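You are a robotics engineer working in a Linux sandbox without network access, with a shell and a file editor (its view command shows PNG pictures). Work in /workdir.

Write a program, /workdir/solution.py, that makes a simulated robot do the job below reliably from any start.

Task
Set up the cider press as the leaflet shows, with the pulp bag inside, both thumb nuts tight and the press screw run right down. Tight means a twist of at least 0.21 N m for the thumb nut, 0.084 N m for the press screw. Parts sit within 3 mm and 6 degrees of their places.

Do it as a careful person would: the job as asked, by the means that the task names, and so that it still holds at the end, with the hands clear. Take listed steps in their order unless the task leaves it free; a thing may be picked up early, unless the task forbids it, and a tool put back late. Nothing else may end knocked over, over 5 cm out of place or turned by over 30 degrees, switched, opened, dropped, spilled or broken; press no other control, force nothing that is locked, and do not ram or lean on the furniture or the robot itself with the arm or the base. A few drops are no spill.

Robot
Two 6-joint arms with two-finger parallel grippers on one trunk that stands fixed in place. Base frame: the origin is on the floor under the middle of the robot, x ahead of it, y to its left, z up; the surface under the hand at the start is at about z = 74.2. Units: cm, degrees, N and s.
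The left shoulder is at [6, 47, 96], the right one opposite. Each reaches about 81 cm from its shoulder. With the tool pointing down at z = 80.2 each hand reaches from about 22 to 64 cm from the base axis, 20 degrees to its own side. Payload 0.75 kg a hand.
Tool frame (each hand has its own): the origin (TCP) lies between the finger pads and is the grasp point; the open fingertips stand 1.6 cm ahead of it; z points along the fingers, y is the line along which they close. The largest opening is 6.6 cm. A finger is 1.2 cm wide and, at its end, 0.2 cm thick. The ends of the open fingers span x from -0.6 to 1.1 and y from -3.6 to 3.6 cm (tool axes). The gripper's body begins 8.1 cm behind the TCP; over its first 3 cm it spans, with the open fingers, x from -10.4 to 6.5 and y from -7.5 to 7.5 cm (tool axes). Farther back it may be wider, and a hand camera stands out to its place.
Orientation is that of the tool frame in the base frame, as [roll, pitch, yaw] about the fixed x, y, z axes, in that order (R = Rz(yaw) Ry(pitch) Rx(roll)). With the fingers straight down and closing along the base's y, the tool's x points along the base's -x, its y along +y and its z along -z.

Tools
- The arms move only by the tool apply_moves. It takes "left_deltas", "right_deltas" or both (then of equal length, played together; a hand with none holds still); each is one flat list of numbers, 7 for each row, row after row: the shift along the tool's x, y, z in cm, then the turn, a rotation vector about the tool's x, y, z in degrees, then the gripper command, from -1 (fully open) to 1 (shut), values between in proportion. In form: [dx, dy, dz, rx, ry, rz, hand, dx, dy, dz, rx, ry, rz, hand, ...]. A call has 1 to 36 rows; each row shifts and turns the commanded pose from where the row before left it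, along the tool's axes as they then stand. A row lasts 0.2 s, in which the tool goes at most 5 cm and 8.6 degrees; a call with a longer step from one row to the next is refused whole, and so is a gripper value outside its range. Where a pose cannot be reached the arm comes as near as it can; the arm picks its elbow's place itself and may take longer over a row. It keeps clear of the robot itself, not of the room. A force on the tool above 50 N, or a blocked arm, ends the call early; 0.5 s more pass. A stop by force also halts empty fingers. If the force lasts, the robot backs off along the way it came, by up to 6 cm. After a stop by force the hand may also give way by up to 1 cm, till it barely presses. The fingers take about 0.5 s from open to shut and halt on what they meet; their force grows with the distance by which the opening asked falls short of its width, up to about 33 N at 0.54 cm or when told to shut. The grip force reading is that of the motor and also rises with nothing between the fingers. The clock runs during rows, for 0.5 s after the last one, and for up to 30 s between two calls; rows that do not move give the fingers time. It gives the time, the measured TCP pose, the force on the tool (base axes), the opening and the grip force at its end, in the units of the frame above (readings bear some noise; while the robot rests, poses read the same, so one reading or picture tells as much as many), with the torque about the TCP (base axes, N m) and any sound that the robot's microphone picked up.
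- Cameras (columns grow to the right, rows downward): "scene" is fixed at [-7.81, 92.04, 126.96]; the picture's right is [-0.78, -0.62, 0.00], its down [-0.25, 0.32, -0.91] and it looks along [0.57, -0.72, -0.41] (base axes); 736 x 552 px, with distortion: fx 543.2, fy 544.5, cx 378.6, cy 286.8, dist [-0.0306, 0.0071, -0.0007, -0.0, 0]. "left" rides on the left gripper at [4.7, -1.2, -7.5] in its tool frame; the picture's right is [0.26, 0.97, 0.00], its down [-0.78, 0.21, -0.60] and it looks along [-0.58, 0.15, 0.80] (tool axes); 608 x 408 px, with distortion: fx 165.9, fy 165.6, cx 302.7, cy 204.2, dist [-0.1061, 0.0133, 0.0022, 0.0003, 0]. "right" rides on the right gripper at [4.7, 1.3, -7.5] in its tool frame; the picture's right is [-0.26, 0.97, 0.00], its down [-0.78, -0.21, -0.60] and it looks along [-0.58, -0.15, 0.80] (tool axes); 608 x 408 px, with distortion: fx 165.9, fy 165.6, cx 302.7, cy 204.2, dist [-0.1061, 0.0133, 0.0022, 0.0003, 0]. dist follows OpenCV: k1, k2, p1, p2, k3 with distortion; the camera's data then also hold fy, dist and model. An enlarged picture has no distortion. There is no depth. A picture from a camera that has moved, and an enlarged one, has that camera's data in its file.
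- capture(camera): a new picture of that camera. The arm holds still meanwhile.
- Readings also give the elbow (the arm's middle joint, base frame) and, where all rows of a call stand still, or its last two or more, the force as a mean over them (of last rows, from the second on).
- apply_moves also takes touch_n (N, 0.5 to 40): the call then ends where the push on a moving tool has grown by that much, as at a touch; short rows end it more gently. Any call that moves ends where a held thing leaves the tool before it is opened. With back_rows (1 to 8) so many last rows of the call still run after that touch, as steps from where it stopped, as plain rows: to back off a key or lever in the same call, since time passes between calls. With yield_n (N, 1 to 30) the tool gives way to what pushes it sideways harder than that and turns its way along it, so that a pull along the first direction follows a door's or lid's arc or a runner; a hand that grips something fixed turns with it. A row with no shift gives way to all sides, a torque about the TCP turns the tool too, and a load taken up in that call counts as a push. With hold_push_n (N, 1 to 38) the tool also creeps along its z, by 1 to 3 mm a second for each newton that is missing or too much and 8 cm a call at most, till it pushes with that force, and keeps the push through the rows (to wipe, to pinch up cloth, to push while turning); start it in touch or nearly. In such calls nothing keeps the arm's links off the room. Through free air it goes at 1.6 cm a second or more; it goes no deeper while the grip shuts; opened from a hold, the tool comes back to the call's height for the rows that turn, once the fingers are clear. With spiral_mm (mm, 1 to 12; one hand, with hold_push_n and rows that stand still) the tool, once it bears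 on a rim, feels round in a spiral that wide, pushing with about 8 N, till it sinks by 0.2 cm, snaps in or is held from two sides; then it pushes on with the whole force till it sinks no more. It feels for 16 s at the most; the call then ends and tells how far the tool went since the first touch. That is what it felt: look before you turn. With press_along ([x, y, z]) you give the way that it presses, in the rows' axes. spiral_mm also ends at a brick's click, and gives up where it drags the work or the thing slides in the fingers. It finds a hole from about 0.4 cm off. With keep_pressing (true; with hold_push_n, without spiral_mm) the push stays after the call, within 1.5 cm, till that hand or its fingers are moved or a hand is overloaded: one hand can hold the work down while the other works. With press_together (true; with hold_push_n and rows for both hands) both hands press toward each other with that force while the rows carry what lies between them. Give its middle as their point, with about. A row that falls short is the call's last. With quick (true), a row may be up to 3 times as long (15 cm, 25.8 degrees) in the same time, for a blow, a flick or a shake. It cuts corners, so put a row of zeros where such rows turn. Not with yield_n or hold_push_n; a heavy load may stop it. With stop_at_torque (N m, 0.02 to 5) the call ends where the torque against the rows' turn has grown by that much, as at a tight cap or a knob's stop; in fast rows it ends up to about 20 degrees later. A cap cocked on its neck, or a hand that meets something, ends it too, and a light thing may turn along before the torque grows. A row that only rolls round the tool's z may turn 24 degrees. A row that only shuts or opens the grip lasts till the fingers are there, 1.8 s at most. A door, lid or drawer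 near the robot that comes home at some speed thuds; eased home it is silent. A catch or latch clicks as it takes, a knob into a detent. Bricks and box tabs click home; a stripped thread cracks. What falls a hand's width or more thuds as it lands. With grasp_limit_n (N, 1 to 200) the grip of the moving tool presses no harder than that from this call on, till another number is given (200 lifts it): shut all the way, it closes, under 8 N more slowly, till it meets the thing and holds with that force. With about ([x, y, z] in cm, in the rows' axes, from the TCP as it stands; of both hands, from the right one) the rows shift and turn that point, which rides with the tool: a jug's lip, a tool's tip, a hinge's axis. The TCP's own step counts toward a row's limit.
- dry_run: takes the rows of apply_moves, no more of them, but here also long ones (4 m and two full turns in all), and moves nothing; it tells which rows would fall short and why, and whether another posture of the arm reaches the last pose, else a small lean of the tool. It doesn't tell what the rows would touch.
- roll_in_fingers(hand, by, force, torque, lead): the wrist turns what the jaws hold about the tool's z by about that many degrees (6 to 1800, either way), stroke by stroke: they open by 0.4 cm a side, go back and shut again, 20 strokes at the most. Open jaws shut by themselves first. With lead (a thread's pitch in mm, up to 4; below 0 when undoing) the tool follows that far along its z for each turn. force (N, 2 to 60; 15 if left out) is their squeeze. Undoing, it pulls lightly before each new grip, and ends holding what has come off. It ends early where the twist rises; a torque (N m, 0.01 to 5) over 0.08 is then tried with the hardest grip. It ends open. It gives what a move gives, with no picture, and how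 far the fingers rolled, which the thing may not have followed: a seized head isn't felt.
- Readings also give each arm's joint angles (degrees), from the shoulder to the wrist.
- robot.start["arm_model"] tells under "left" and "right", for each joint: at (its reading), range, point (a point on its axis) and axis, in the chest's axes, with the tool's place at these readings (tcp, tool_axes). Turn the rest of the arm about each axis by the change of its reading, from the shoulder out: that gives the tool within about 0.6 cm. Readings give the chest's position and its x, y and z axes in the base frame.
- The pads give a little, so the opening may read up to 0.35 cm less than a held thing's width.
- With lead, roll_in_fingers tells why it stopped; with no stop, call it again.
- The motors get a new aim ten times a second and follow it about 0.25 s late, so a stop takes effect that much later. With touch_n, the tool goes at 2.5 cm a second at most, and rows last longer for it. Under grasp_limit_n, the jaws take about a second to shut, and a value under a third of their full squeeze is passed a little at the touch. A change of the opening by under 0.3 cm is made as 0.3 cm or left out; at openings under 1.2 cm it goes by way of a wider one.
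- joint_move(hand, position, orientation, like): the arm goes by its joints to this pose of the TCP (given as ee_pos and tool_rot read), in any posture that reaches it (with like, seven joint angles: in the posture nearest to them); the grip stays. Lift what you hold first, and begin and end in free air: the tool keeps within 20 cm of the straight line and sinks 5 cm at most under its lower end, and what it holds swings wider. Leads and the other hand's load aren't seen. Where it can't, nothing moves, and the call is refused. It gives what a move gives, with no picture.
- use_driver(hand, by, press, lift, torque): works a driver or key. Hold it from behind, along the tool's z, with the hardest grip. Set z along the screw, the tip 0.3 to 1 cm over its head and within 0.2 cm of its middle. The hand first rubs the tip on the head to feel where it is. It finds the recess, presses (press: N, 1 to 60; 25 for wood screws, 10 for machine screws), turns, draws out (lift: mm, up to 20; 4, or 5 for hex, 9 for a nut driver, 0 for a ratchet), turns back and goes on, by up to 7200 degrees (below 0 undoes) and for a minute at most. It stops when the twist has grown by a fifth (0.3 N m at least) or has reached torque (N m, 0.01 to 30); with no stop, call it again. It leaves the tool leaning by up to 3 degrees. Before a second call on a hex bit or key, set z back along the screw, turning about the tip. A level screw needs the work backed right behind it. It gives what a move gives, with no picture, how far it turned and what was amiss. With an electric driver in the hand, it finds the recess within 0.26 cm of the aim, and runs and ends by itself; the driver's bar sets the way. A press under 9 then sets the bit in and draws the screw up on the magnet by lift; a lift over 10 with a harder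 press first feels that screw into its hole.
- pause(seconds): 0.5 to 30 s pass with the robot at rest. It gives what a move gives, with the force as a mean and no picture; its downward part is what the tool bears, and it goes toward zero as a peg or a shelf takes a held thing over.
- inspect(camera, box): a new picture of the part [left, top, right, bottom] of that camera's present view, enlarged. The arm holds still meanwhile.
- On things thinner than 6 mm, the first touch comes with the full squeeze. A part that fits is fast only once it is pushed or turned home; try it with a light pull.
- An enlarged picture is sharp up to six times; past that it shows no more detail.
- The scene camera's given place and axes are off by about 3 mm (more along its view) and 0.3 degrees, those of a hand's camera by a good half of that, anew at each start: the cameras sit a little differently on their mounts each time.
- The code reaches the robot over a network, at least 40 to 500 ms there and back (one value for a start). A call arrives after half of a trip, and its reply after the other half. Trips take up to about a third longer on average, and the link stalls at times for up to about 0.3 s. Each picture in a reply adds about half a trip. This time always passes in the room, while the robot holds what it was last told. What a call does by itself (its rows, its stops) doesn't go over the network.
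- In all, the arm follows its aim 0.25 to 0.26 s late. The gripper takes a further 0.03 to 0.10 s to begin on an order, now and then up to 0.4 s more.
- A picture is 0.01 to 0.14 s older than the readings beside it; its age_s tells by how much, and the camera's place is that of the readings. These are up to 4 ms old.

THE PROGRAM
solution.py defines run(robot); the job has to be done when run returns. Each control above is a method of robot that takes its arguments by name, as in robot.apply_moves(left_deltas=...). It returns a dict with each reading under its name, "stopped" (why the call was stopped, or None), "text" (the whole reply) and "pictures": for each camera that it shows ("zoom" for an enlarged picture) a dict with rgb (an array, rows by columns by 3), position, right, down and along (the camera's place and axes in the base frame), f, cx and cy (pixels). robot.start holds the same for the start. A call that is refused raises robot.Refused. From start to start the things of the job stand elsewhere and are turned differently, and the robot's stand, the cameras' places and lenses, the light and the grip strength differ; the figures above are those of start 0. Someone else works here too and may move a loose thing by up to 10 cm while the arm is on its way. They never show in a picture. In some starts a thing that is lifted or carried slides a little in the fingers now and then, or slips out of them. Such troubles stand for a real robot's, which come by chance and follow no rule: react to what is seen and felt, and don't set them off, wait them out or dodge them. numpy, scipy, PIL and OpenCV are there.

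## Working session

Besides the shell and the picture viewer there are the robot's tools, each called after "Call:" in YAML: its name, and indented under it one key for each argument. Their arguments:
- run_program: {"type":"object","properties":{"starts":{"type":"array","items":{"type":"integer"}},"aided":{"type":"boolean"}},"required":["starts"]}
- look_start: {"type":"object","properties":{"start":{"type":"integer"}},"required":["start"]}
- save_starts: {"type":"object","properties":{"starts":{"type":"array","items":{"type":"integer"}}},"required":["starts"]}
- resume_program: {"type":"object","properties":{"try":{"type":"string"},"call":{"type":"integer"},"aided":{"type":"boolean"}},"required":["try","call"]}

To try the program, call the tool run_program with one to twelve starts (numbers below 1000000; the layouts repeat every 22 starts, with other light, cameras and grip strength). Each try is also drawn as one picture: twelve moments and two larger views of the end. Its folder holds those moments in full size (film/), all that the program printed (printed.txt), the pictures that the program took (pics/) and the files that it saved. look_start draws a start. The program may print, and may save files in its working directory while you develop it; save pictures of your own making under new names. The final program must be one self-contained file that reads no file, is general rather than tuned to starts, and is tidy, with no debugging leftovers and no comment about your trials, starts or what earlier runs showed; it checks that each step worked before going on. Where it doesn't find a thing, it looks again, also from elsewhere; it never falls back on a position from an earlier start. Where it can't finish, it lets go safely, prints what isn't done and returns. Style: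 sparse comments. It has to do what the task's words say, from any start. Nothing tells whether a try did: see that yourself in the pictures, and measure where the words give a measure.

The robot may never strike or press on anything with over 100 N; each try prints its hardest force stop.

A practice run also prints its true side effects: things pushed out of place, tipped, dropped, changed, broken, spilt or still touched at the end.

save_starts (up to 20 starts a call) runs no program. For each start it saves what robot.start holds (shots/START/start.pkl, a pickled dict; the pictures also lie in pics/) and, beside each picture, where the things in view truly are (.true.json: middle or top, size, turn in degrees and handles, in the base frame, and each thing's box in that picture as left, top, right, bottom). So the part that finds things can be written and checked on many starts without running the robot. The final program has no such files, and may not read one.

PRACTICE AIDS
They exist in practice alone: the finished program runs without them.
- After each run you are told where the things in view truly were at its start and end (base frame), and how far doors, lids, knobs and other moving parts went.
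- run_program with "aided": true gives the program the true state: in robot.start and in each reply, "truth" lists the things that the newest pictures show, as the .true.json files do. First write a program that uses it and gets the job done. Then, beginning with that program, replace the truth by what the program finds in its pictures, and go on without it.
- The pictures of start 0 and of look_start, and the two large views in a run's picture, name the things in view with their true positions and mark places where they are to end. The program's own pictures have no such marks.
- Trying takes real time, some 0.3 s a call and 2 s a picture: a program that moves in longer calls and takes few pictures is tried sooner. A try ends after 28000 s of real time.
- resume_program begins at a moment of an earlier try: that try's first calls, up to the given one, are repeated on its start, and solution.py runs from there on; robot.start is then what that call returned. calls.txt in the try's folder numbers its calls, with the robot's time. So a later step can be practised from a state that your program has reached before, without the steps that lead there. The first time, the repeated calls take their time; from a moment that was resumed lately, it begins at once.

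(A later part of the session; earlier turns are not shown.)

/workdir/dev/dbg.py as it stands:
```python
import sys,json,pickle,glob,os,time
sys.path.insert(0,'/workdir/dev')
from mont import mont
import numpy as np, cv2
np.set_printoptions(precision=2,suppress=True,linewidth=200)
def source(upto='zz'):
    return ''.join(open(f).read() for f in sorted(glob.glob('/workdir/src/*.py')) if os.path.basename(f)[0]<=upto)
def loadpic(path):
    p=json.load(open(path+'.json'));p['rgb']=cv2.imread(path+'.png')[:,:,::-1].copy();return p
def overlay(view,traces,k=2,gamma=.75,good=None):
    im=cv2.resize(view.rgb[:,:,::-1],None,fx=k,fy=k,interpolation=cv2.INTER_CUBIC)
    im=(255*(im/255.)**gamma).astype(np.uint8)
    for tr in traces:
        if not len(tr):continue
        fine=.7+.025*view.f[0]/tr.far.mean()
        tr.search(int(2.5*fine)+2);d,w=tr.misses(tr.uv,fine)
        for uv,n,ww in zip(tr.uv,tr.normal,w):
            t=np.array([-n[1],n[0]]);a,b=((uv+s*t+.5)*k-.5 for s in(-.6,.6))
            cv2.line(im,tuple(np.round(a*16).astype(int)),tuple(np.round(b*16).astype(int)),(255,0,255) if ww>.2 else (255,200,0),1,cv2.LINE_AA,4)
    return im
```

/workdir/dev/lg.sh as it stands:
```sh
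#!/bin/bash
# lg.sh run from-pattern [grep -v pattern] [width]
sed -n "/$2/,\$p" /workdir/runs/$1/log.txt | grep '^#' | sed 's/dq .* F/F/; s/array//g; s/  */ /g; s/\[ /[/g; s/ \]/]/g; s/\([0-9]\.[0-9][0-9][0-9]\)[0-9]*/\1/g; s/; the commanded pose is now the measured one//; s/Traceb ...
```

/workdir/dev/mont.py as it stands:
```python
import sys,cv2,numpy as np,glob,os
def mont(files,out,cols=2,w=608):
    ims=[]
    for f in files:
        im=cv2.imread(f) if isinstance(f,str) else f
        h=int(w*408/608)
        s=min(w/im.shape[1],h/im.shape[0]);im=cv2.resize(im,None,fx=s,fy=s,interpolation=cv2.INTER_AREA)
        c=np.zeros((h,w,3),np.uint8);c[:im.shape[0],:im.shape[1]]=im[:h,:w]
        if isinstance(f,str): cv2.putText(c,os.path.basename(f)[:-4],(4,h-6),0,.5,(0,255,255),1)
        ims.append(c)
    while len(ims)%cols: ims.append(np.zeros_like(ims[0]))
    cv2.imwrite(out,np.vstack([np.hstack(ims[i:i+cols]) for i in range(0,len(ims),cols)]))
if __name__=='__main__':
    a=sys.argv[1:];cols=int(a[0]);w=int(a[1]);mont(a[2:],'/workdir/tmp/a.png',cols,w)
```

```bash
cd /workdir && dev/lg.sh 032_start95 'STAGE plate' 'trial\|score\|close_in' 200 | head -130
```

```text
#746 t1312 STAGE plate True cpu 161
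#746 t1312 fetch beam left -1.234 False
#746 t1312 pick left beam [0. 0. 0.85] tilt 0.290 cant 0.0 cost 0.0 -1.234
#747 t1316 mv l 16 [42.69 51.69 80.4] err [-0.24 -0.28 -0.42] F [-1. 1. 1.] 
#748 t1316 ob 461 l f191 beam 0.99 [-0.01 0.01 0.02 -0.06 -0.03 -0.05] TE[0.37 -0.2 0.15] tilt 0/0
#749 t1318 mv l 4 [42.78 51.78 78.58] err [-0.1 -0.2 -0.05] F [-1. 0. 1.] 
#750 t1320 mv l 3 [43.02 51.82 78.15] err [0.14 -0.16 0.12] F [1. -0. 1.] 
#751 t1321 mv l 2 [43.02 51.98 78.08] err [0.15 -0. 0.05] F [-2. -1. 1.] 
#752 t1321 ob 462 l f185 beam 0.99 [0.02 0.01 0.01 -0.09 0.02 -0.01] TE[0.4 -0.18 0.16] tilt 0/0
#753 t1323 mv l 4 [42.72 51.97 76.47] err [-0.18 -0.04 0.03] F [-1. 1. 2.] 
#754 t1324 mv l 3 [43.1 51.97 75.9] err [0.21 -0.04 0.06] F [-2. -2. 1.] 
#755 t1325 mv l 2 [43.01 52.01 75.76] err [0.12 -0.01 -0.08] F [0. -0. 0.] 
#756 t1327 mv l 2 [42.9 52.03 76.04] err [0. 0.01 0.2] F [2. 0. -3.] 
#757 t1328 grip beam 2.78 2.805
#758 t1330 mv l 6 [42.64 51.93 79.2] err [-0.1 -0.1 -0.34] F [-1. 1. -5.] 
#758 t1330 goal beam -1.372
#759 t1337 mv l 30 [32.77 10.72 95.27] err [-0.12 0.21 -0.64] F [1. 0. -2.] 
#760 t1337 ob 463 l f176 beam 0.99 [-0.04 0.08 -0.13 0.42 1.19 0.16] TE[-0.11 -0.22 0.1] tilt 2/2 base 0.95 [0.29 -0.31 0.01 -0.29 -0.25 0.02] TE[0.02 -0.29 -0.08] tilt 0/0
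#761 t1339 mv l 4 [32.95 10.84 94.75] err [-0.05 0.5 -0.96] F [3. -3. -4.] 
#762 t1340 mv l 3 [32.96 10.45 94.95] err [-0.03 0.1 -0.16] F [2. -0. -5.] 
#763 t1340 ob 464 l f177 beam 0.99 [-0.03 0.01 0.01 0.16 0.93 -0.02] TE[-0.03 -0.21 0.08] tilt 2/1 base 0.86 [-0.04 -0.01 -0.04 0.02 0.06 1.28] TE[0.02 -0.31 -0.1] tilt 0/0
#764 t1342 mv l 3 [32.83 10.38 94.8] err [-0.15 0.06 -0.17] F [2. -4. -3.] 
#765 t1343 mv l 3 [32.93 10.28 94.4] err [-0.05 -0.04 0.03] F [-0. 0. -3.] 
#766 t1345 mv l 6 [33.11 10.37 93.54] err [0.13 0.05 0.47] F [-1. 3. 5.] 
#766 t1345 lower beam 0 2.182 2.613 [-0.13 -0.04 0. 0.38 0.09 -0.2] [-1.4 3. 4.7]
#767 t1347 mv l 5 [33.02 10.42 94.98] err [0.04 0.1 -0.1] F [-0. -1. -5.] 
#768 t1347 ob 465 l f178 beam 0.80 [0.02 0.1 0.14 0.61 -0.63 -0.06] TE[-0.08 -0.16 0.22] tilt 4/1 base 0.96 [0.03 -0.06 0. -0.05 -0.03 0.38] TE[0.03 -0.34 -0.1] tilt 0/0
#769 t1348 mv l 2 [32.91 10.18 95.47] err [-0.08 -0.04 -0.06] F [1. -0. -6.] 
#770 t1350 mv l 3 [33.03 10.14 95.09] err [0.04 -0.08 0.16] F [-0. 0. -0.] 
#771 t1350 ob 466 l f178 beam 0.71 [-0. 0.03 0.02 0.34 0.19 0.04] TE[-0.07 -0.14 0.23] tilt 5/0 base 0.92 [0.03 0.01 0. -0. -0.02 0.04] TE[0.05 -0.33 -0.1] tilt 0/0
#772 t1351 mv l 2 [33.01 10.21 94.75] err [-0. -0. -0.06] F [-0. -1. -0.] 
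#773 t1353 mv l 3 [33.12 10.36 94.4] err [0.12 0.14 0.18] F [0. 0. -2.] 
#774 t1354 mv l 2 [33.17 10.3 94.2] err [0.17 0.08 -0.02] F [-2. 5. -3.] 
#775 t1355 mv l 2 [33.17 10.32 94.07] err [0.16 0.1 -0.14] F [2. -1. -4.] 
#776 t1356 mv l 2 [33.16 10.32 94.07] err [0.15 0.1 -0.14] F [3. -2. -3.] 
#777 t1357 mv l 2 [33.16 10.32 94.09] err [0.15 0.1 -0.12] F [3. 0. -4.] 
#778 t1358 mv l 2 [33.16 10.31 94.17] err [0.15 0.09 -0.04] F [3. -0. -5.] 
#779 t1360 mv l 6 [33.15 10.39 93.46] err [0.14 0.17 0.55] F [-0. 5. 5.] 
#779 t1360 lower beam 1 2.263 2.613 [-0.15 -0.17 0. 0.32 0.2 -0.17] [-0.1 5.2 4.9]
#780 t1362 mv l 4 [32.85 10.34 95.04] err [-0.16 0.13 0.13] F [1. 0. -4.] 
#781 t1362 ob 467 l f178 beam 0.79 [-0.01 0.01 0.01 -0.11 0.4 -0.27] TE[-0.04 -0.08 0.26] tilt 5/0 base 0.88 [0.04 -0.03 0. -0.02 -0.02 0.06] TE[0.07 -0.35 -0.11] tilt 0/0
#782 t1364 mv l 2 [32.93 9.95 95.64] err [-0.26 -0.24 0.14] F [-2. 3. -5.] 
#783 t1365 mv l 4 [33.07 10. 95.11] err [-0.12 -0.19 0.21] F [-0. 0. -1.] 
#784 t1365 ob 468 l f178 beam 0.68 [0.01 0. 0. 0.07 -0.43 0.1] TE[0.01 -0.11 0.29] tilt 5/1 base 0.92 [0.01 -0.02 -0.01 -0.01 -0.01 0.] TE[0.08 -0.35 -0.11] tilt 0/0
#785 t1367 mv l 2 [33.08 10. 94.92] err [-0.11 -0.18 0.13] F [1. -1. 1.] 
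#786 t1368 mv l 3 [33.2 10.04 94.29] err [0.01 -0.14 0.1] F [-0. -1. 3.] 
#787 t1369 mv l 2 [33.23 10.09 94.3] err [0.04 -0.09 0.11] F [2. -3. -1.] 
#788 t1370 mv l 2 [33.26 10.4 94.02] err [0.06 0.21 -0.17] F [-1. 1. -1.] 
#789 t1372 mv l 2 [33.28 10.29 93.98] err [0.09 0.11 -0.2] F [2. -2. -2.] 
#790 t1373 mv l 2 [33.15 10.28 93.99] err [-0.05 0.09 -0.2] F [1. -0. -6.] 
#791 t1374 mv l 2 [33.15 10.29 94.1] err [-0.04 0.1 -0.09] F [1. 0. -5.] 
#792 t1376 mv l 5 [33.2 10.37 93.54] err [0.01 0.19 0.65] F [-3. 6. 6.] 
#792 t1376 lower beam 2 2.362 2.613 [-0.17 -0.18 0. 0.34 -0.15 0.2] [-3. 6.2 6.4]
#793 t1378 mv l 4 [33.17 10.28 94.9] err [0.14 0.1 0.01] F [1. 1. -4.] 
#794 t1378 ob 469 l f178 beam 0.78 [0.01 0.01 -0. 0.4 -0.39 0.09] TE[-0.03 -0.1 0.29] tilt 4/1 base 0.96 [0.03 -0.03 0.02 -0.02 -0.02 0.08] TE[0.09 -0.37 -0.1] tilt 0/0
#795 t1379 mv l 2 [32.97 10.13 95.63] err [-0.09 -0.2 0.13] F [2. -2. -5.] 
#796 t1380 mv l 3 [32.99 10.34 95.01] err [-0.06 0. 0.11] F [-0. -0. -3.] 
#797 t1380 ob 470 l f178 beam 0.76 [-0.01 -0. -0.01 0.06 0.64 0.04] TE[-0.01 -0.14 0.24] tilt 5/1 base 0.96 [-0.01 0. -0. 0. 0. 0.01] TE[0.09 -0.37 -0.1] tilt 0/0
#798 t1382 mv l 2 [32.95 10.37 94.68] err [-0.09 0.03 -0.14] F [3. -3. -3.] 
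#799 t1384 mv l 3 [33.03 10.33 94.1] err [-0. -0.01 -0.11] F [-1. 0. -2.] 
#800 t1385 mv l 5 [33.21 10.37 93.4] err [0.18 0.03 0.49] F [-2. 4. 5.] 
#800 t1385 lower beam 3 2.205 2.613 [-0.18 -0.19 0. 0.15 0.11 -0.13] [-2.1 4.4 5.2]
#801 t1387 mv l 5 [33.17 10.35 94.76] err [0.13 0.17 -0.16] F [0. 1. -6.] 
#802 t1387 ob 471 l f178 beam 0.82 [0. -0.01 0.01 -0.46 -0.24 -0.02] TE[0. -0.13 0.21] tilt 5/0 base 0.92 [0.03 -0.02 -0.01 -0.01 -0.01 0.02] TE[0.11 -0.38 -0.11] tilt 0/0
#803 t1389 mv l 3 [32.73 10. 95.52] err [-0.18 -0.16 0.02] F [1. -0. -5.] 
#804 t1390 mv l 3 [33.09 10.25 95.14] err [0.18 0.09 0.24] F [0. 0. -3.] 
#805 t1390 ob 472 l f178 beam 0.72 [0. 0. 0. 0.07 -0.18 -0.06] TE[0.02 -0.12 0.3] tilt 5/0 base 0.96 [0.03 -0.02 0.02 -0.03 -0.03 0.03] TE[0.12 -0.38 -0.1] tilt 0/0
#806 t1392 mv l 2 [33.07 10.29 94.87] err [0.16 0.13 0.07] F [-0. 2. 0.] 
#807 t1393 mv l 3 [33.06 10.26 94.28] err [0.15 0.1 0.07] F [1. 0. 1.] 
#808 t1394 mv l 2 [33.01 10.26 94.11] err [0.1 0.1 -0.1] F [0. 2. 0.] 
#809 t1395 mv l 2 [33. 10.25 94.13] err [0.08 0.09 -0.07] F [0. 3. -3.] 
#810 t1396 mv l 2 [33.03 10.27 94.08] err [0.11 0.11 -0.13] F [4. -0. -1.] 
#811 t1398 mv l 2 [33. 10.26 94.14] err [0.08 0.1 -0.07] F [2. 1. -4.] 
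#812 t1398 mv l 2 [33.04 10.25 94.25] err [0.13 0.1 0.05] F [2. 3. -3.] 
#813 t1400 mv l 6 [33.1 10.34 93.3] err [0.18 0.19 0.39] F [-1. 9. 7.] 
#813 t1400 lower beam 4 2.109 2.613 [-0.03 -0.18 0. 0.13 -0.05 -0.05] [-0.6 8.6 7.]
#814 t1402 ! apply_moves stopped in row 6 (left hand): the force on the tool changed by as much as was asked; the commanded pose now lies on the row's line, as far along as the tool got
#814 t1402 mv l 6 [33.25 10.41 92.94] err [0.17 0.25 1.15] F [-0. 1. 1.] stopped in row 6 (left hand): the force on the tool changed by as much as was asked; the commanded pose now lies on the row's l
#815 t1404 mv l 7 [33.3 10.38 92.93] err [0.23 0.22 2.13] F [-12. 18. 42.] 
#815 t1404 seated beam 1.734 [-0.23 -0.22 0. 0.68 0.63 -0.38] [-11.5 18. 41.7]
#816 t1406 mv l 5 [32.32 10.81 93.43] err [-0.76 0.66 -1.47] F [-3. 5. -29.] 
#817 t1406 ob 473 l f178 beam 0.71 [-0.03 0.03 0.08 -1.36 0.76 -0.14] TE[0.01 -0.16 0.35] tilt 6/2 base 0.45 [0.12 0.31 -0.03 0.12 0.01 0.07] TE[-0.26 -0.65 -0.61] tilt 1/0
#818 t1408 mv l 4 [33.04 10.23 94.92] err [-0.16 0.09 -0.5] F [-4. 4. -28.] 
#819 t1410 mv l 3 [33.13 10.06 94.62] err [-0.07 -0.08 -0.2] F [-0. -0. -26.] 
#820 t1410 ob 474 l f176 beam 0.67 [0.01 0.01 0.01 -0.08 0.06 -0.2] TE[-0.05 -0.16 0.36] tilt 6/0 base 0.25 [0. 0. 0. 0. -0. 0.] TE[-1.76 -0.11 -1.51] tilt 1/0
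#820 t1410 MISHAP Trouble('the base is not where it was') mount:2331>lower:1825>look:1810>check_hold:1784 
#821 t1412 ! apply_moves stopped in row 5 (left hand): the arm was blocked
#821 t1412 mv l 15 [33.25 13.79 93.28] err [7.24 -21.21 -14.63] F [-8. 10. 3.] stopped in row 5 (left hand): the arm was blocked
#822 t1414 ! apply_moves stopped in row 8 (left hand): the held thing left the tool
#822 t1414 MISHAP Dropped('the beam slipped from the left hand') recover:2489>free_hands:2476>glide:934>_follow:2598>follow:886>call:841 
#824 t1418 mv l 14 [25.82 35.08 108.11] err [-0.19 0.07 0.2] F [1. -1. 0.] 
#825 t1421 mv l 11 [35.05 10.18 100.1] err [0.12 0.04 -0.7] F [-1. 2. -1.] 
#827 t1425 mv l 13 [25.32 5.7 99.02] err [0.06 -0.2 -0.13] F [-0. -0. 1.] 
#829 t1429 mv l 15 [27.38 20.42 98.04] err [-0.03 0.16 -0.04] F [-0. 0. 3.] 
#831 t1432 mv l 12 [42.3 16.27 98.58] err [0.17 0.14 0.11] F [-4. 2. -1.] 
#832 t1432 search base -inf [33.18 10.36 76.94] [0. -0. 1.]
#832 t1432 found base False
#833 t1441 mv l 17 [25.54 34.92 108.24] err [-0.46 -0.08 0.33] F [1. -1. 1.] 
#834 t1445 mv r 15 [29.96 -6.84 104.02] err [0.53 0.1 -0.89] F [2. 3. 1.] 
#836 t1448 mv r 10 [47.43 -13.25 104.55] err [-0. -0.31 -0.36] F [3. 4. 1.] 
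#838 t1450 mv r 8 [49.11 -33.1 105.31] err [-0.32 -0.17 0.4] F [4. 1. 1.] 
#840 t1453 mv r 9 [28.54 -36.84 105.41] err [0.12 0.09 0.1] F [2. 1. 1.] 
#842 t1456 mv r 8 [25.94 -34.88 107.68] err [-0.06 0.12 -0.22] F [-1. -0. -1.] 
#843 t1458 mv l 9 [29.52 13.12 104.15] err [0.09 0.06 -0.76] F [-2. 1. -2.] 
#845 t1461 mv l 10 [47.63 19.05 104.69] err [0.2 -0.01 -0.22] F [1. 0. 1.] 
#847 t1463 mv l 8 [49.25 39.08 105.11] err [-0.18 0.01 0.2] F [3. -1. 2.] 
#849 t1466 mv l 9 [28.49 42.93 105.29] err [0.06 -0.13 0.22] F [2. -1. 0.] 
#850 t1466 candidate base 0.867
#851 t1472 mv l 18 [28.62 7.84 107.05] err [-0.04 -0.17 -0.86] F [-1. 3. -1.] 
#852 t1472 ob 475 l f264 base 0.23 [0. 0. 0. 0. 0. 0.] TE[3.13 -2.59 -0.] tilt 0/0
#852 t1472 ob 476 l f264 base 0.25 [0. 0. 0. 0. 0. 0.] TE[3.13 -2.59 -0.] tilt 0/0
#852 t1472 ob 477 l f264 base 0.17 [0. 0. 0. 0. 0. 0.] TE[3.13 -2.59 -0.] tilt 0/0
#852 t1472 ob 478 l f264 base 0.17 [0. 0. 0. 0. 0. 0.] TE[3.13 -2.59 -0.] tilt 0/0
#852 t1472 ob 479 l f264 base 0.14 [0. 0. 0. 0. 0. 0.] TE[3.13 -2.59 -0.] tilt 0/0
#852 t1472 ob 480 l f264 base 0.19 [0. 0. 0. 0. 0. 0.] TE[3.13 -2.59 -0.] tilt 0/0
#852 t1472 ob 481 l f264 base 0.11 [0. 0. 0. 0. 0. 0.] TE[3.13 -2.59 -0.] tilt 0/0
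#852 t1472 ob 482 l f264 base 0.12 [0. 0. 0. 0. 0. 0.] TE[3.13 -2.59 -0.] tilt 0/0
#852 t1472 ob 483 l f264 base 0.11 [0. 0. 0. 0. 0. 0.] TE[3.13 -2.59 -0.] tilt 0/0
#852 t1472 ob 484 l f264 base 0.14 [0. 0. 0. 0. 0. 0.] TE[3.13 -2.59 -0.] tilt 0/0
#852 t1472 ob 485 l f264 base 0.12 [0. 0. 0. 0. 0. 0.] TE[3.13 -2.59 -0.] tilt 0/0
#852 t1472 ob 486 l f264 base 0.15 [0. 0. 0. 0. 0. 0.] TE[3.13 -2.59 -0.] tilt 0/0
#852 t1472 ob 487 l f264 base 0.19 [0. 0. 0. 0. 0. 0.] TE[3.13 -2.59 -0.] tilt 0/0
#852 t1472 ob 488 l f264 base 0.10 [0. 0. 0. 0. 0. 0.] TE[3.13 -2.59 -0.] tilt 0/0
#852 t1472 ob 489 l f264 base 0.08 [0. 0. 0. 0. 0. 0.] TE[3.13 -2.59 -0.] tilt 0/0
#852 t1472 ob 490 l f264 base 0.07 [0. 0. 0. 0. 0. 0.] TE[3.13 -2.59 -0.] tilt 0/0
#852 t1472 ob 491 l f264 base 0.10 [0. 0. 0. 0. 0. 0.] TE[3.13 -2.59 -0.] tilt 0/0
#852 t1472 ob 492 l f264 base 0.09 [0. 0. 0. 0. 0. 0.] TE[3.13 -2.59 -0.] tilt 0/0
#852 t1472 ob 493 l f264 base 0.20 [0. 0. 0. 0. 0. 0.] TE[3.13 -2.59 -0.] tilt 0/0
#852 t1472 ob 494 l f264 base 0.07 [0. 0. 0. 0. 0. 0.] TE[3.13 -2.59 -0.] tilt 0/0
#852 t1472 ob 495 l f264 base 0.17 [0. 0. 0. 0. 0. 0.] TE[3.13 -2.59 -0.] tilt 0/0
```

```bash
cd /workdir && ls runs/032_start95/ob | grep -E '^0?(760|763|768|771|817|1014|1017)_' ; python3 dev/mont.py 2 800 $(ls runs/032_start95/ob/*.jpg | grep -E '/0?(760|763|768|817)_')
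```

```text
0760_463.jpg
0760_463.pkl
0763_464.jpg
0763_464.pkl
0768_465.jpg
0768_465.pkl
0771_466.jpg
0771_466.pkl
0817_473.jpg
0817_473.pkl
1014_794.jpg
1014_794.pkl
1017_795.jpg
1017_795.pkl
```

View /workdir/tmp/a.png

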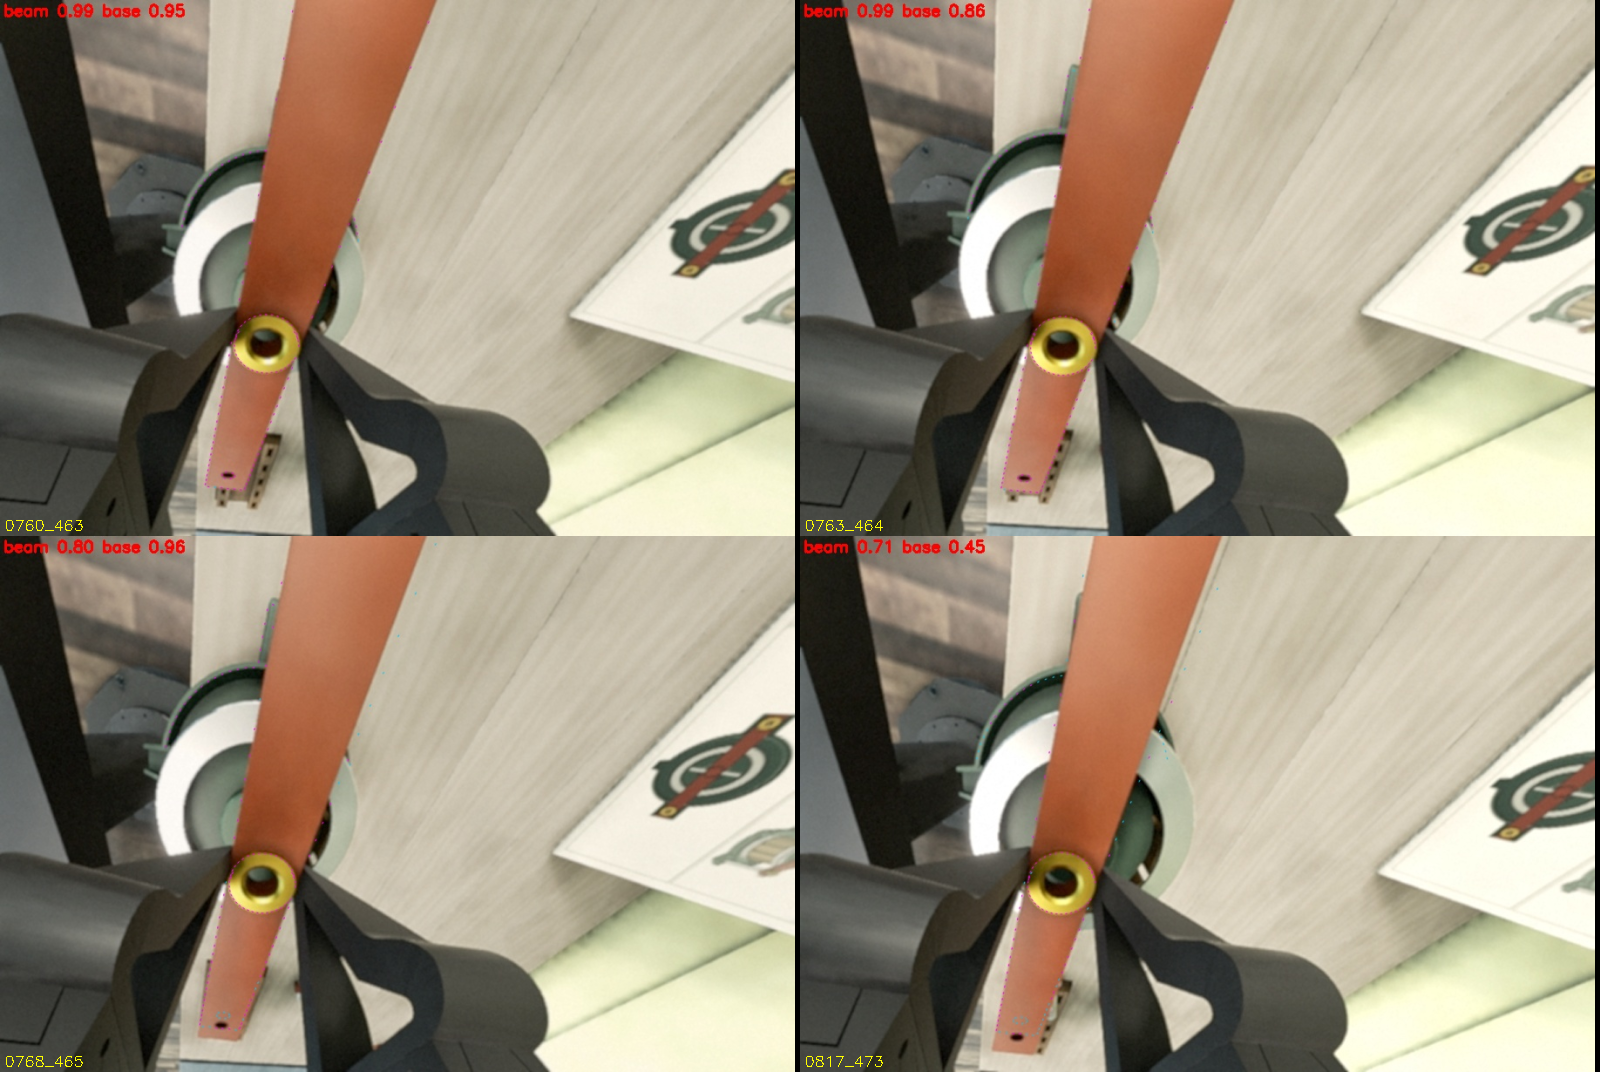

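```bash
cd /workdir && ls dev && cat dev/harness.py | head -150
```

```text
__pycache__
basefit.py
build.py
dbg.py
dims.py
ed.py
fake.py
harness.py
holdeval.py
holdset.py
idv.py
kin.py
kit.sh
lg.sh
m_a.py
m_b.py
m_f.py
m_r.py
m_step.py
m_survey.py
m_x.py
mkdrops.py
mont.py
off.py
phys.py
rec.py
rec.sh
reg.py
regall.sh
regset.txt
resume.txt
rp.py
seat.py
st.py
sv.py
vis0.py


# ================================================================ DEV HARNESS
import sys, os, pickle, time, io
sys.path.insert(0, '/workdir/dev')
import dbg
cv2.setNumThreads(1)
np.set_printoptions(precision=2, suppress=True, linewidth=200)
class _P(pickle.Pickler):
    def persistent_id(s, o):
        if isinstance(o, type) and globals().get(o.__name__) is o and o.__module__ == View.__module__: return ('c', o.__name__)
        if isinstance(o, Rec) or getattr(o, 'is_robot', False) is True: return ('r', '')
class _U(pickle.Unpickler):
    robot = None
    def persistent_load(s, p): return globals()[p[1]] if p[0] == 'c' else s.robot
def dump(o, path):
    with open(path, 'wb') as f: _P(f).dump(o)
def load(path, robot=None):
    u = _U(open(path, 'rb')); u.robot = robot; return u.load()
_vi = View.__init__
def _vinit(s, picture): _vi(s, picture); s.pic = picture
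def _vset(s, st): _vinit(s, st[0]); s.__dict__.update(st[1])
View.__init__ = _vinit; View.__setstate__ = _vset
View.__getstate__ = lambda s: (s.pic, {k: v for k, v in s.__dict__.items() if k not in ('pic', 'rgb', 'smooth', 'gx', 'gy', 'maps')})
class Rec:
    n = 0; t = 0; truth = None; stage = ''
    def __init__(s, robot): s.r = robot; s.start = robot.start; s.Refused = robot.Refused; s.log = open('replies.txt', 'w'); s.t0 = time.time()
    def __getattr__(s, name):
        def f(**k):
            Rec.n += 1
            try: r = getattr(s.r, name)(**k)
            except s.Refused as e: print('REFUSED', Rec.n, name, e); raise
            Rec.t = r.get('time', Rec.t); Rec.truth = r.get('truth', Rec.truth); Rec.last = r
            notes = [l for l in r['text'].split('\n') if l and not l.startswith(('stops so far', 'time', 'left_', 'right_', 'chest', 'left joints', 'right joints', 'truth', 'picture', 'Picture'))] if name not in ('capture', 'inspect') else []
            if notes: log('  !', name, ' | '.join(notes)[:400])
            return r
        return f
_logf = None
def log(*a):
    global _logf
    if _logf is None: _logf = open('log.txt', 'w') if os.getcwd().startswith('/workdir/runs') else sys.stdout
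    if a[0] == 'tight way': a = (*a, why2(sys._getframe(1).f_locals))
    if a[0] == 'MISHAP':
        import traceback
        a = ('MISHAP', repr(a[1]), '>'.join('%s:%d' % (x.name, x.lineno) for x in traceback.extract_tb(a[1].__traceback__)[1:]), why(a[1]))
        if SAVE: dump(sys._getframe(1).f_locals['self'], 'mh_%04d.pkl' % Rec.n)
    print('#%d t%.0f' % (Rec.n, Rec.t), *a, file=_logf, flush=True)
_obs = Belief.observe; _depth = [0]; SAVE = os.getcwd().startswith('/workdir/runs'); _k = [0]
def _observe(s, arm, view, parts, *a, **k):
    if _depth[0] or not parts: return _obs(s, arm, view, parts, *a, **k)
    _k[0] += 1; tag = 'ob/%04d_%03d' % (Rec.n, _k[0])
    if SAVE: os.makedirs('ob', exist_ok=True); dump((s, arm, view, parts, a, k), tag + '.pkl')
    pre = {p: inv(arm.pose()) @ p.pose() for p in parts}; R = arm.pose()[:3, :3]
    _depth[0] += 1
    try: r = _obs(s, arm, view, parts, *a, **k)
    finally: _depth[0] -= 1
    def d(p):
        g = gap(pre[p], inv(arm.pose()) @ p.pose()); return np.r_[R @ g[:3], R @ g[3:]]
    log('  ob', _k[0], arm.side[0], 'f%d' % view.f[0], *['%s %.2f %s%s' % (p.name, r[p], d(p), terr(p)) for p in parts])
    if SAVE:
        im = dbg.overlay(view, s.trace(arm, view, parts).values(), 1.5)
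        cv2.putText(im, ' '.join('%s %.2f' % (p.name, r[p]) for p in parts), (4, 18), 0, .6, (0, 0, 255), 2); cv2.imwrite(tag + '.jpg', im)
    return r
Belief.observe = _observe
_fol = Arm.follow; MOVES = []
def _follow(s, path, free=True, **o):
    q0, c0, w0 = s.q.copy(), s.command.copy(), s.way.copy()
    plan = DROPS.get(Rec.stage)
    if plan and s.load() and s.grip == 1 and free and norm(gap(s.pose(), s.pose(path[-1]))[:3]) > 2.9:
        plan[0] -= 1
        if plan[0] <= 0:
            _fol(s, path[:max(1, int(len(path) * (1 + plan.pop(0))))]); part = s.load()[0]
            log('INJECT', part.name, part.body().mean(0) - s.belief.table * UP)
            s.fingers(min(s.held + 2, 6.6)); s.fingers(0); return 'still held'
    r = _fol(s, path, free, **o)
    e = gap(s.pose(path[-1]), s.pose())
    log('mv', s.side[0], len(path), s.pose()[:3, 3], 'err', e[:3], 'dq', path[-1] - q0, 'qerr', s.q - path[-1], 'F', s.force.round(0), r or '')
    if SAVE:
        with open('moves.pkl', 'ab') as f: pickle.dump(dict(side=s.side, q0=q0, c0=c0, w0=w0, path=np.array(path), q=s.q, way=s.way, play=s.play, free=free, F=s.force), f)
    return r
Arm.follow = _follow
def terr(p):
    P = np.concatenate([at(s.T, s.points) for s in p.solids]); c = p.point(*(P.min(0) + P.max(0)) / 2); ts = tru(p.name)
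    if not ts: return ''
    t = min(ts, key=lambda t: norm(t[0] - c)); m = t[0]
    if p.name == 'base': m = m + 0.79 * p.belief.scale * bearing(t[1] + 90)
    return ' TE%s tilt %s/%.0f' % (c - m, t[2], angle(p.pose()[:3, 2], UP)) if norm(m - c) < 12 else ''
def tru(name):
    return [(np.array(t['centre']), t['yaw'], t['tilt']) for t in Rec.truth or [] if name in t['name']]
NAMES = ['cal', 'kit', 'tow'] + ['s%d' % k for k in range(10)] + ['hoop', 'bag', 'plate', 'beam', 'nut0', 'nut1', 'screw', 'end']
SKIP, LAST, DROPS = (), 'end', {}
def _identify(s, arm, part, sights, middle, hints=(), _g=Bench.identify):
    if SAVE: dump((s, arm, part, sights, middle, hints, Rec.truth), 'id_%04d_%s.pkl' % (Rec.n, part.name))
    r = _g(s, arm, part, sights, middle, hints); log('found', part.name, part.known and terr(part)); return r
Bench.identify = _identify
def _survey(s, _g=Bench.survey):
    r = _g(s)
    if SAVE: dump((s, r, Rec.truth), 'sv_%04d.pkl' % Rec.n)
    return r
Bench.survey = _survey
def _trial(s, arm, part, T, sights, _t=Bench.trial):
    _depth[0] += 1
    try: r = _t(s, arm, part, T, sights)
    finally: _depth[0] -= 1
    log('     trial', terr(part)); return r
Bench.trial = _trial
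def run(robot):
    fresh = robot.start['time'] < 0.01; robot = Rec(robot); first = 0
    if fresh: J = Job(robot)
    else:
        f, *rest = open('/workdir/dev/resume.txt').read().split(); J = load(f, robot); J.__class__ = Job
        _, n, stage = os.path.basename(f)[:-4].split('_'); Rec.n = int(n)
        first = NAMES.index(rest[0]) if rest else NAMES.index(stage) + 1
        if 'PATCH' in globals(): PATCH(J)
    for name, step in list(zip(NAMES, J.steps()))[first:NAMES.index(LAST) + 1]:
        if name in SKIP: continue
        Rec.stage = name
        ok = J.persist(*step[1:], **({'tries': TRIES} if 'TRIES' in globals() else {}))
        log('STAGE', name, ok, 'cpu %.0f' % time.process_time()); dump(J, 'cp_%04d_%s.pkl' % (Rec.n, name if ok else 'fail'))
        if not ok:
            print('FAILED', name)
            if not DROPS or name in NAMES[:3] or not J.persist(J.free_hands, tries=1): break
def why(e):
    tb = e.__traceback__
    while tb.tb_next: tb = tb.tb_next
    L = tb.tb_frame.f_locals
    return why2(L) if tb.tb_frame.f_code.co_name == 'travel' else ''
def why2(L):
    J, arm = L['self'], L['arm']
    def who(T):
        P = at(T, arm.shape()); c = min([(t.distance(P), getattr(t, 'name', 'arm')) for t in J.belief.parts + [J.other(arm)] if getattr(t, 'known', 1) and getattr(t, 'parent', 0) is not arm], key=lambda c: c[0])
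        return '%s %s %.1f/%.1f room %.0f' % (T[:3, 3].round(0), c[1], c[0], J.clearance(arm, T), arm.spare(T))
    s = 'best %.1f\n start %s %s\n end %s %s' % (L['best'][0], who(L['ends'][0][0]), arm.q.round(0), who(L['T']), arm.joints_for(L['T']).round(0))
    if L['best'][1]: s += '\n mid ' + who(min(map(arm.pose, L['best'][1]), key=lambda T: J.clearance(arm, T))) + ' minroom %.0f' % min(map(arm.room, L['best'][1]))
    return s.replace('\n', ';')
```

```bash
cd /workdir && cat src/d_parts.py src/e_belief.py
```

```text
# ---------------------------------------------------------------- the kit, for a beam 26 cm long

POST, POST_TOP, STUD_TOP, RING, RING_TOP, POCKET_FLOOR = 11.11, 16.0, 18.72, 5.327, 4.76, 2.62
STAVE_LENGTH, HOOP_HEIGHT, PLATE_HEIGHT, BEAM_HEIGHT, NUT_HEIGHT, SCREW_LENGTH = 11.55, 1.86, 2.77, 1.5, 1.35, 9.6
POCKETS = [frame(rz(108 + 36 * k), RING * bearing(18 + 36 * k)) for k in range(10)]
SLOTS = [shift(5.4 * (k // 2 - 2), 3.84 * (-1) ** k, 1.0) for k in range(10)]


def base_solids():
    def wall(z0, z1, material, mouths=(), **kw):
        inner = Prism(circle(4.704, 10)[:, :2], z0 - 1, z1 + 1, DARK, traced=False)
        return Prism(circle(6.515, 10)[:, :2], z0, z1, material, holes=[inner, *mouths], **kw)

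    throat = RING_TOP - 0.22
    funnel = [(a * (1.293 + e), b * (0.517 + e), throat + e) for a in (-1, 1) for b in (-1, 1) for e in (-0.01, 0.24)]
    top = wall(throat, RING_TOP, SHINY, [Hull(funnel, SHINY, T=T, traced=False) for T in POCKETS])
    top.lines = top.lines[:10] + Prism(circle(4.704, 10)[:, :2], 0, RING_TOP, DARK).lines[:10]
    top.lines += [at(T, line) for T in POCKETS for line in block(1.293, 0.517, 0, throat, HOLE).lines[:4]]
    solids = [top, wall(2, throat, DARK, traced=False),
              Rod(9.293, 3.87, 3.97, DARK, holes=[Rod(9.04, 0, 9, DARK, traced=False)]),
              Rod(9.1, 1.9, 3.87, DARK, holes=[Rod(8.9, 2.3, 9, DARK, traced=False)], traced=False),
              Rod(8.0, 0, 2, DARK, traced=False), block(13.0, 2.257, 0, 1.66, DARK)]
    for side in (-1, 1):
        T = shift(side * POST)
        solids += [Rod(0.677, 2.4, POST_TOP, STEEL, T=T), Rod(0.389, POST_TOP, STUD_TOP, STEEL, T=T),
                   Rod(1.1, 1.66, 2.4, DARK, T=T, traced=False),
                   block(1.3, 1.2, 2.1, 3.8, UNKNOWN, T=shift(y=side * 10.2), traced=False)]
    return solids


def stave_solids():
    shaft, core = block(1.252, 0.482, 0.22, STAVE_LENGTH - 0.22, WOOD), block(1.13, 0.355, 0, STAVE_LENGTH, WOOD)
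    stave = Hull(np.r_[shaft.points, core.points], WOOD, creases=True)
    stave.lines = shaft.lines + core.lines[:8]
    return [stave]


def rack_solids():
    return [block(13.45, 6.0, 0, 1.03, RACK)] + [block(13.45, 1.22, 1.03, 2.6, RACK, T=shift(y=y)) for y in (-3.84, 3.84)]


def hoop_solids():
    flange = HOOP_HEIGHT - 0.23
    eye = [Rod(4.85, -9, 9, STEEL, traced=False), Rod(4.85, flange - 0.001, HOOP_HEIGHT + 0.001, STEEL)]
    return [Rod(6.45, flange, HOOP_HEIGHT, STEEL, holes=eye),
            Rod(6.45, 0, flange, STEEL, holes=[Rod(6.2, -1, 9, HOLE, traced=False)])]


def bag_solids():
    return [Rod(4.24, 0.4, 8.65, CLOTH), Rod(3.97, 8.65, 9.6, CLOTH), Rod(0.92, 10.25, 10.72, RED),
            Rod(0.78, 9.6, 11.6, CLOTH, traced=False), Rod(1.1, 11.6, 11.87, CLOTH)]


def plate_solids():
    return [Rod(4.63, 0, 0.77, DARK, creases=True), Rod(2.2, 0.77, 2.6, DARK, creases=True),
            Rod(2.03, 2.6, PLATE_HEIGHT, DARK, creases=True)]


def beam_solids():
    holes = [Rod(0.455, -0.001, BEAM_HEIGHT + 0.001, HOLE, T=shift(x)) for x in (-POST, POST)]
    bore = [Rod(0.72, BEAM_HEIGHT, 1.64, HOLE), Rod(0.92, 1.64, 1.841, BRASS, traced=False)]
    return [block(13.0, 1.459, 0, BEAM_HEIGHT, RED, holes=holes, creases=True),
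            Rod(1.33, BEAM_HEIGHT, 1.84, BRASS, holes=bore)]


def nut_solids():
    return [Rod(1.355, 1.25, NUT_HEIGHT, BRASS, holes=[Rod(0.414, 1.249, NUT_HEIGHT + 0.001, HOLE)], creases=True),
            Rod(1.42, 0.1, 1.25, BRASS, holes=[Rod(0.414, 0, 2, HOLE, traced=False)])]


def screw_solids():
    return [Rod(1.34, -1.01, 1.01, RED, creases=True), Rod(1.155, -1.2, 1.2, RED, creases=True),
            Rod(0.6, -SCREW_LENGTH, -1.2, STEEL), Rod(0.385, -4.27, 4.27, STEEL, T=frame(turn([0, 90, 0])))]


def holder_solids():
    return [block(3.21, 3.21, 0, 3.73, RACK, holes=[Rod(0.71, 3.6, 3.731, HOLE)])]


def finger_solids(opening):
    return [Hull((FINGER + [0, opening / 2, 0]) * [1, side, 1], UNKNOWN, traced=False) for side in (1, -1)]


def body_solids():
    far = [(-10.4, -9.6), (-11.6, -12.5), (-7.7, -14.5), (-6.35, -11.4), (-2, -12), (-2, -15)]
    near = [(6.5, -8.5), (5.5, -6.9), (3, -8.5), (3, -11)]
    cameras = [Hull([(x, y, z) for x, z in corners for y in (-2.6, 2.6)], UNKNOWN) for corners in (far, near)]
    return [block(3, 7.5, -11, -7.95, UNKNOWN), block(3, 4, -22, -11, UNKNOWN)] + cameras


def cloud(solids, spacing=1.0):
    """Points spread through the solids, their corners among them."""
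    points = []
    for solid in solids:
        P = at(solid.T, solid.points)
        i, j = np.triu_indices(len(P), 1)
        points += [P] + [P[i] + (P[j] - P[i]) * t for t in np.arange(1, 12) / 12]
    P = np.concatenate(points)
    return P[np.unique(np.c_[np.round(P / spacing), P[:, 1] < 0], axis=0, return_index=True)[1]]


def skin(solids, count):
    """Points spread over the surface of the solids, with its normals and materials there."""
    def depths(P):
        return np.array([solid.distance(P) for solid in solids])

    corners = cloud(solids)
    P = np.random.default_rng(0).uniform(corners.min(0) - 0.2, corners.max(0) + 0.2, (80000, 3))
    P = P[np.abs(depths(P).min(0) + 0.03) < 0.03]
    N = np.transpose([depths(P + 1e-4 * e).min(0) - depths(P).min(0) for e in np.eye(3)]) * 1e4
    picks = vq(kmeans2(np.c_[P, 2 * N], np.c_[P, 2 * N][:count], minit="matrix")[0], np.c_[P, 2 * N])[0]
    return P[picks], N[picks], [solids[k].material for k in depths(P[picks]).argmin(0)]


def lying(x, y=0, spin=0, height=0.0):
    return frame(turn([x, y, 0]) @ rz(spin), height * UP)


# The ways in which a part may rest on the table, the usual one first.
RESTS = {"stave": [lying(90, height=0.48), lying(0, 90, height=1.25), lying(0)],
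         "hoop": [lying(0), lying(180, height=HOOP_HEIGHT)],
         "bag": [lying(0), lying(90, height=4.24)],
         "plate": [lying(0), lying(90, height=4.63), lying(180, height=PLATE_HEIGHT)],
         "beam": [lying(0), lying(90, height=1.46), lying(180, height=1.84)],
         "nut": [lying(0), lying(90, height=1.42)],
         "screw": [lying(85, height=1.34)],
         "holder": [lying(0), lying(90, height=3.21)]}
FINGER = np.array([(x, y, z) for xs, ys, z in (((-0.45, 0.9), (0.04, 0.3), 1.65), ((-2.6, 2.9), (0.6, 2.4), -4.6),
                                               ((-2.8, 2.9), (0.7, 2.6), -5.6), ((-2, 2.1), (0.8, 2.8), -8))
                   for x in xs for y in ys])
BODY, OPEN_FINGERS = body_solids(), finger_solids(3)
FINGER_CLOUD, BODY_CLOUD = cloud(finger_solids(0)[:1]), cloud(BODY, 1.5)
FOREARM_CLOUD = cloud([block(2, 5.1, -10, -3, UNKNOWN, T=shift(y=2.3)), block(1.8, 2.8, -22, 1.5, UNKNOWN)], 2.0)


# ---------------------------------------------------------------- what is known

def twists(R, p):
    """Twists about the origin for shifts along the columns of R and turns about them through p."""
    return np.block([[R, np.cross(p, R.T).T * RAD], [np.zeros((3, 3)), R]])


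class Belief:
    """A Kalman filter over the arms' errors, the table's height, the kit's scale and the parts' poses."""

    def __init__(self, table):
        self.x, self.P = np.array([table, 1.0]), np.diag([0.8, 0.04]) ** 2
        self.parts, self.arms = [], []

    table = property(lambda self: self.x[0])
    scale = property(lambda self: self.x[1])
    known = property(lambda self: [part for part in self.parts if part.known and getattr(part.parent, "known", True)])

    def grow(self, sigma):
        slot = slice(len(self.x), len(self.x) + len(sigma))
        self.x, self.P = np.pad(self.x, (0, len(sigma))), np.pad(self.P, (0, len(sigma)))
        self.fade(slot, 0, sigma)
        return slot

    def fade(self, slot, keep, sigma):
        self.x[slot] *= keep
        self.P[slot] *= keep
        self.P[:, slot] *= keep
        self.P[slot, slot] += np.diag(np.square(sigma)) * (1 - keep ** 2)

    def placed(self, arm):
        others = [other for other in self.arms if other is not arm]
        return ([(part.solids, part.pose(), self.scale) for part in self.known]
                + [(arm.jaws() + BODY[:1], arm.pose(), 1)] + [(other.jaws() + BODY, other.pose(), 1) for other in others])

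    def trace(self, arm, view, parts):
        view.T = arm.camera()
        placed = self.placed(arm)
        traces = {part: Trace(view, placed, self.known.index(part)) for part in parts}
        return {part: trace for part, trace in traces.items() if len(trace) >= 8}

    def slopes(self, arm, part, trace):
        """The trace's pixels, their slopes in a shift, a turn and the scale, and those seven's in the state."""
        T = part.pose()
        P = at(T, trace.p * self.scale)
        uv, J = trace.view.slopes(P)
        middle = P.mean(0)
        spin = np.cross((P - middle)[:, None], J) * RAD
        growth = J @ (P - T[:3, 3])[:, :, None] / self.scale
        G = twists(np.eye(3), -middle) @ (part.twist() - arm.camera_twist())
        return uv, np.concatenate([J, spin, growth], 2), np.r_[G, np.eye(1, len(self.x), 1)]

    def solve(self, prior, terms):
        G = np.concatenate([G for G, _, _ in terms])
        H = block_diag(*[H for _, H, _ in terms])
        b = np.concatenate([b for _, _, b in terms])
        gain = self.P @ G.T @ np.linalg.inv(np.eye(len(G)) + H @ G @ self.P @ G.T)
        self.x = prior + gain @ (b + H @ G @ (self.x - prior))
        return self.P - gain @ H @ G @ self.P

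    def align(self, arm, traces, prior):
        """Shifts each part bodily onto its edges; gives the pixels that its points may still be off."""
        terms, left = [], 1.0
        for part, trace in traces.items():
            _, J, G = self.slopes(arm, part, trace)
            C, mean = G @ self.P @ G.T, J.mean(0)
            rest = np.sqrt(np.einsum("nij,jk,nik->", J - mean, C, J - mean) / len(J) / 2)
            found = trace.best_shift(mean @ C @ mean.T, int(np.clip(0.7 * rest, 1, 6)))
            terms.append((G, mean.T @ mean, mean.T @ found))
            left = max(left, rest)
        self.solve(prior, terms)
        return min(left, 8)

    def term(self, arm, part, trace, sigma):
        uv, J, G = self.slopes(arm, part, trace)
        miss, merit = trace.misses(uv, sigma)
        A = np.einsum("ni,nij->nj", trace.normal, J)
        _, line, count = np.unique(trace.line, return_inverse=True, return_counts=True)
        noise = 0.3 ** 2 + (0.012 * trace.view.f[0] / trace.far) ** 2
        weight = merit / noise / (1 + count[line] / 4)
        H, b = A.T @ (A * weight[:, None]), A.T @ (miss * weight)
        sight = unit(at(part.pose(), trace.p.mean(0)) - trace.view.T[:3, 3])
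        floor = block_diag(0.02 ** 2 * np.eye(3) + 0.12 ** 2 * np.outer(sight, sight), 0.25 ** 2 * np.eye(3), 0.002 ** 2)
        limit = np.linalg.inv(np.eye(7) + H @ floor)
        return G, limit @ H, limit @ b

    def observe(self, arm, view, parts, needed=0.4):
        """Fits the parts to the picture; gives for each the share of its edges that were found."""
        prior, shares = self.x.copy(), dict.fromkeys(parts, 0.0)
        traces = self.trace(arm, view, parts)
        if not traces:
            return shares
        fine = 0.7 + 0.025 * view.f[0] / min(trace.far.mean() for trace in traces.values())
        rough = max(self.align(arm, traces, prior), 1.5 * fine)
        for sigmas in ([rough] * 2 + [np.sqrt(rough * fine)] * 3, [1.3 * fine] * 2 + [fine] * 2):
            traces = self.trace(arm, view, parts)
            for trace in traces.values():
                trace.search(int(2.5 * sigmas[0]) + 2)
            for sigma in sigmas if traces else ():
                view.T = arm.camera()
                P = self.solve(prior, [self.term(arm, part, trace, sigma) for part, trace in traces.items()])
        view.T = arm.camera()
        for part, trace in traces.items():
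            shares[part] = trace.share(view.project(at(part.pose(), trace.p * self.scale)), fine)
        found = [part for part in traces if shares[part] >= needed]
        if found and len(found) == len(traces):
            self.P = (P + P.T) / 2
            return shares
        self.x = prior
        return {**shares, **self.observe(arm, view, found, needed)}

    def closeness(self, arm, view, part):
        """How exactly the part's outline lies on edges."""
        for trace in self.trace(arm, view, [part]).values():
            trace.search(6)
            return trace.misses(trace.uv, 1.2)[1].mean()
        return 0.0

    def best_fit(self, arm, view, parts, slot, guesses, enough=0.85):
        """Fits the parts from several changes to the slot, or to its last angle, and keeps the best fit of the first."""
        x, P = self.x, self.P
        best = (0, dict.fromkeys(parts, 0.0), x, P)
        for guess in guesses:
            self.x, self.P = x.copy(), P.copy()
            self.x[slot][-np.size(guess):] += guess
            shares = self.observe(arm, view, parts)
            rating = shares[parts[0]] + 3 * self.closeness(arm, view, parts[0]) if shares[parts[0]] >= 0.4 else 0
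            if rating > best[0] or not np.any(guess):
                best = (rating, shares, self.x, self.P)
            if best[1][parts[0]] > enough:
                break
        _, shares, self.x, self.P = best
        return shares


class Part:
    """A thing whose pose is held against its parent: a hand, another part or, for None, the table."""

    def __init__(self, belief, name, solids, level=0.0, period=0, two_ended=False, heavy=False):
        self.belief, self.name, self.solids = belief, name, solids
        self.level, self.period, self.two_ended, self.heavy = level, period, two_ended, heavy
        self.points = cloud(solids)
        self.slot = belief.grow(np.zeros(6))
        self.parent, self.start, self.known = None, np.eye(4), False
        belief.parts.append(self)

    def put(self, parent, T, sigma):
        self.parent, self.start, self.known = parent, T, True
        self.belief.fade(self.slot, 0, np.zeros(6))
        self.doubt(sigma)

    def doubt(self, sigma):
        """Widens the pose's spread; in a hand, the part turns about the fingers."""
        A = twists(np.eye(3), -self.start[:3, 3] * (self.parent in self.belief.arms))
        self.belief.P[self.slot, self.slot] += A @ np.diag(np.square(sigma)) @ A.T

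    def rests(self):
        return [self.sized(rest) for rest in RESTS.get(self.name, [np.eye(4)])]

    def resting(self, T):
        return any(np.allclose(T[2], rest[2], atol=0.01) for rest in self.rests())

    def likes(self, step=0):
        """Turns that leave the part looking the same, or turns about its axis by this step."""
        ends = [np.eye(4)] + [self.sized(lying(180, height=self.level))] * self.two_ended
        return [end @ frame(rz(a)) for end in ends for a in range(0, 360, step or self.period or 20)]

    def relabel(self, like):
        self.start = self.local() @ like
        self.belief.x[self.slot] = 0

    def local(self):
        return nudge(self.start, self.belief.x[self.slot])

    def ground(self):
        return shift(z=self.belief.table) if self.parent is None else self.parent.pose()

    def pose(self):
        return self.ground() @ self.local()

    def twist(self):
        if self.parent is None:
            J = np.zeros((6, len(self.belief.x)))
            J[2, 0] = 1
        else:
            J = self.parent.twist()
        J[:, self.slot] = twists(self.ground()[:3, :3], self.pose()[:3, 3])
        return J

    def sized(self, T):
        return frame(T[:3, :3], T[:3, 3] * self.belief.scale)

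    def point(self, x=0.0, y=0.0, z=0.0):
        return at(self.pose(), np.array([x, y, z]) * self.belief.scale)

    def body(self, T=None):
        return at(self.pose() if T is None else T, self.points * self.belief.scale)

    def distance(self, P, T=None):
        local = at(inv(self.pose() if T is None else T), P) / self.belief.scale
        box = np.maximum(local - self.points.max(0), self.points.min(0) - local).max(1)
        near = local[box < 5]
        return self.belief.scale * (min(solid.distance(near).min() for solid in self.solids) if len(near) else box.min())
```

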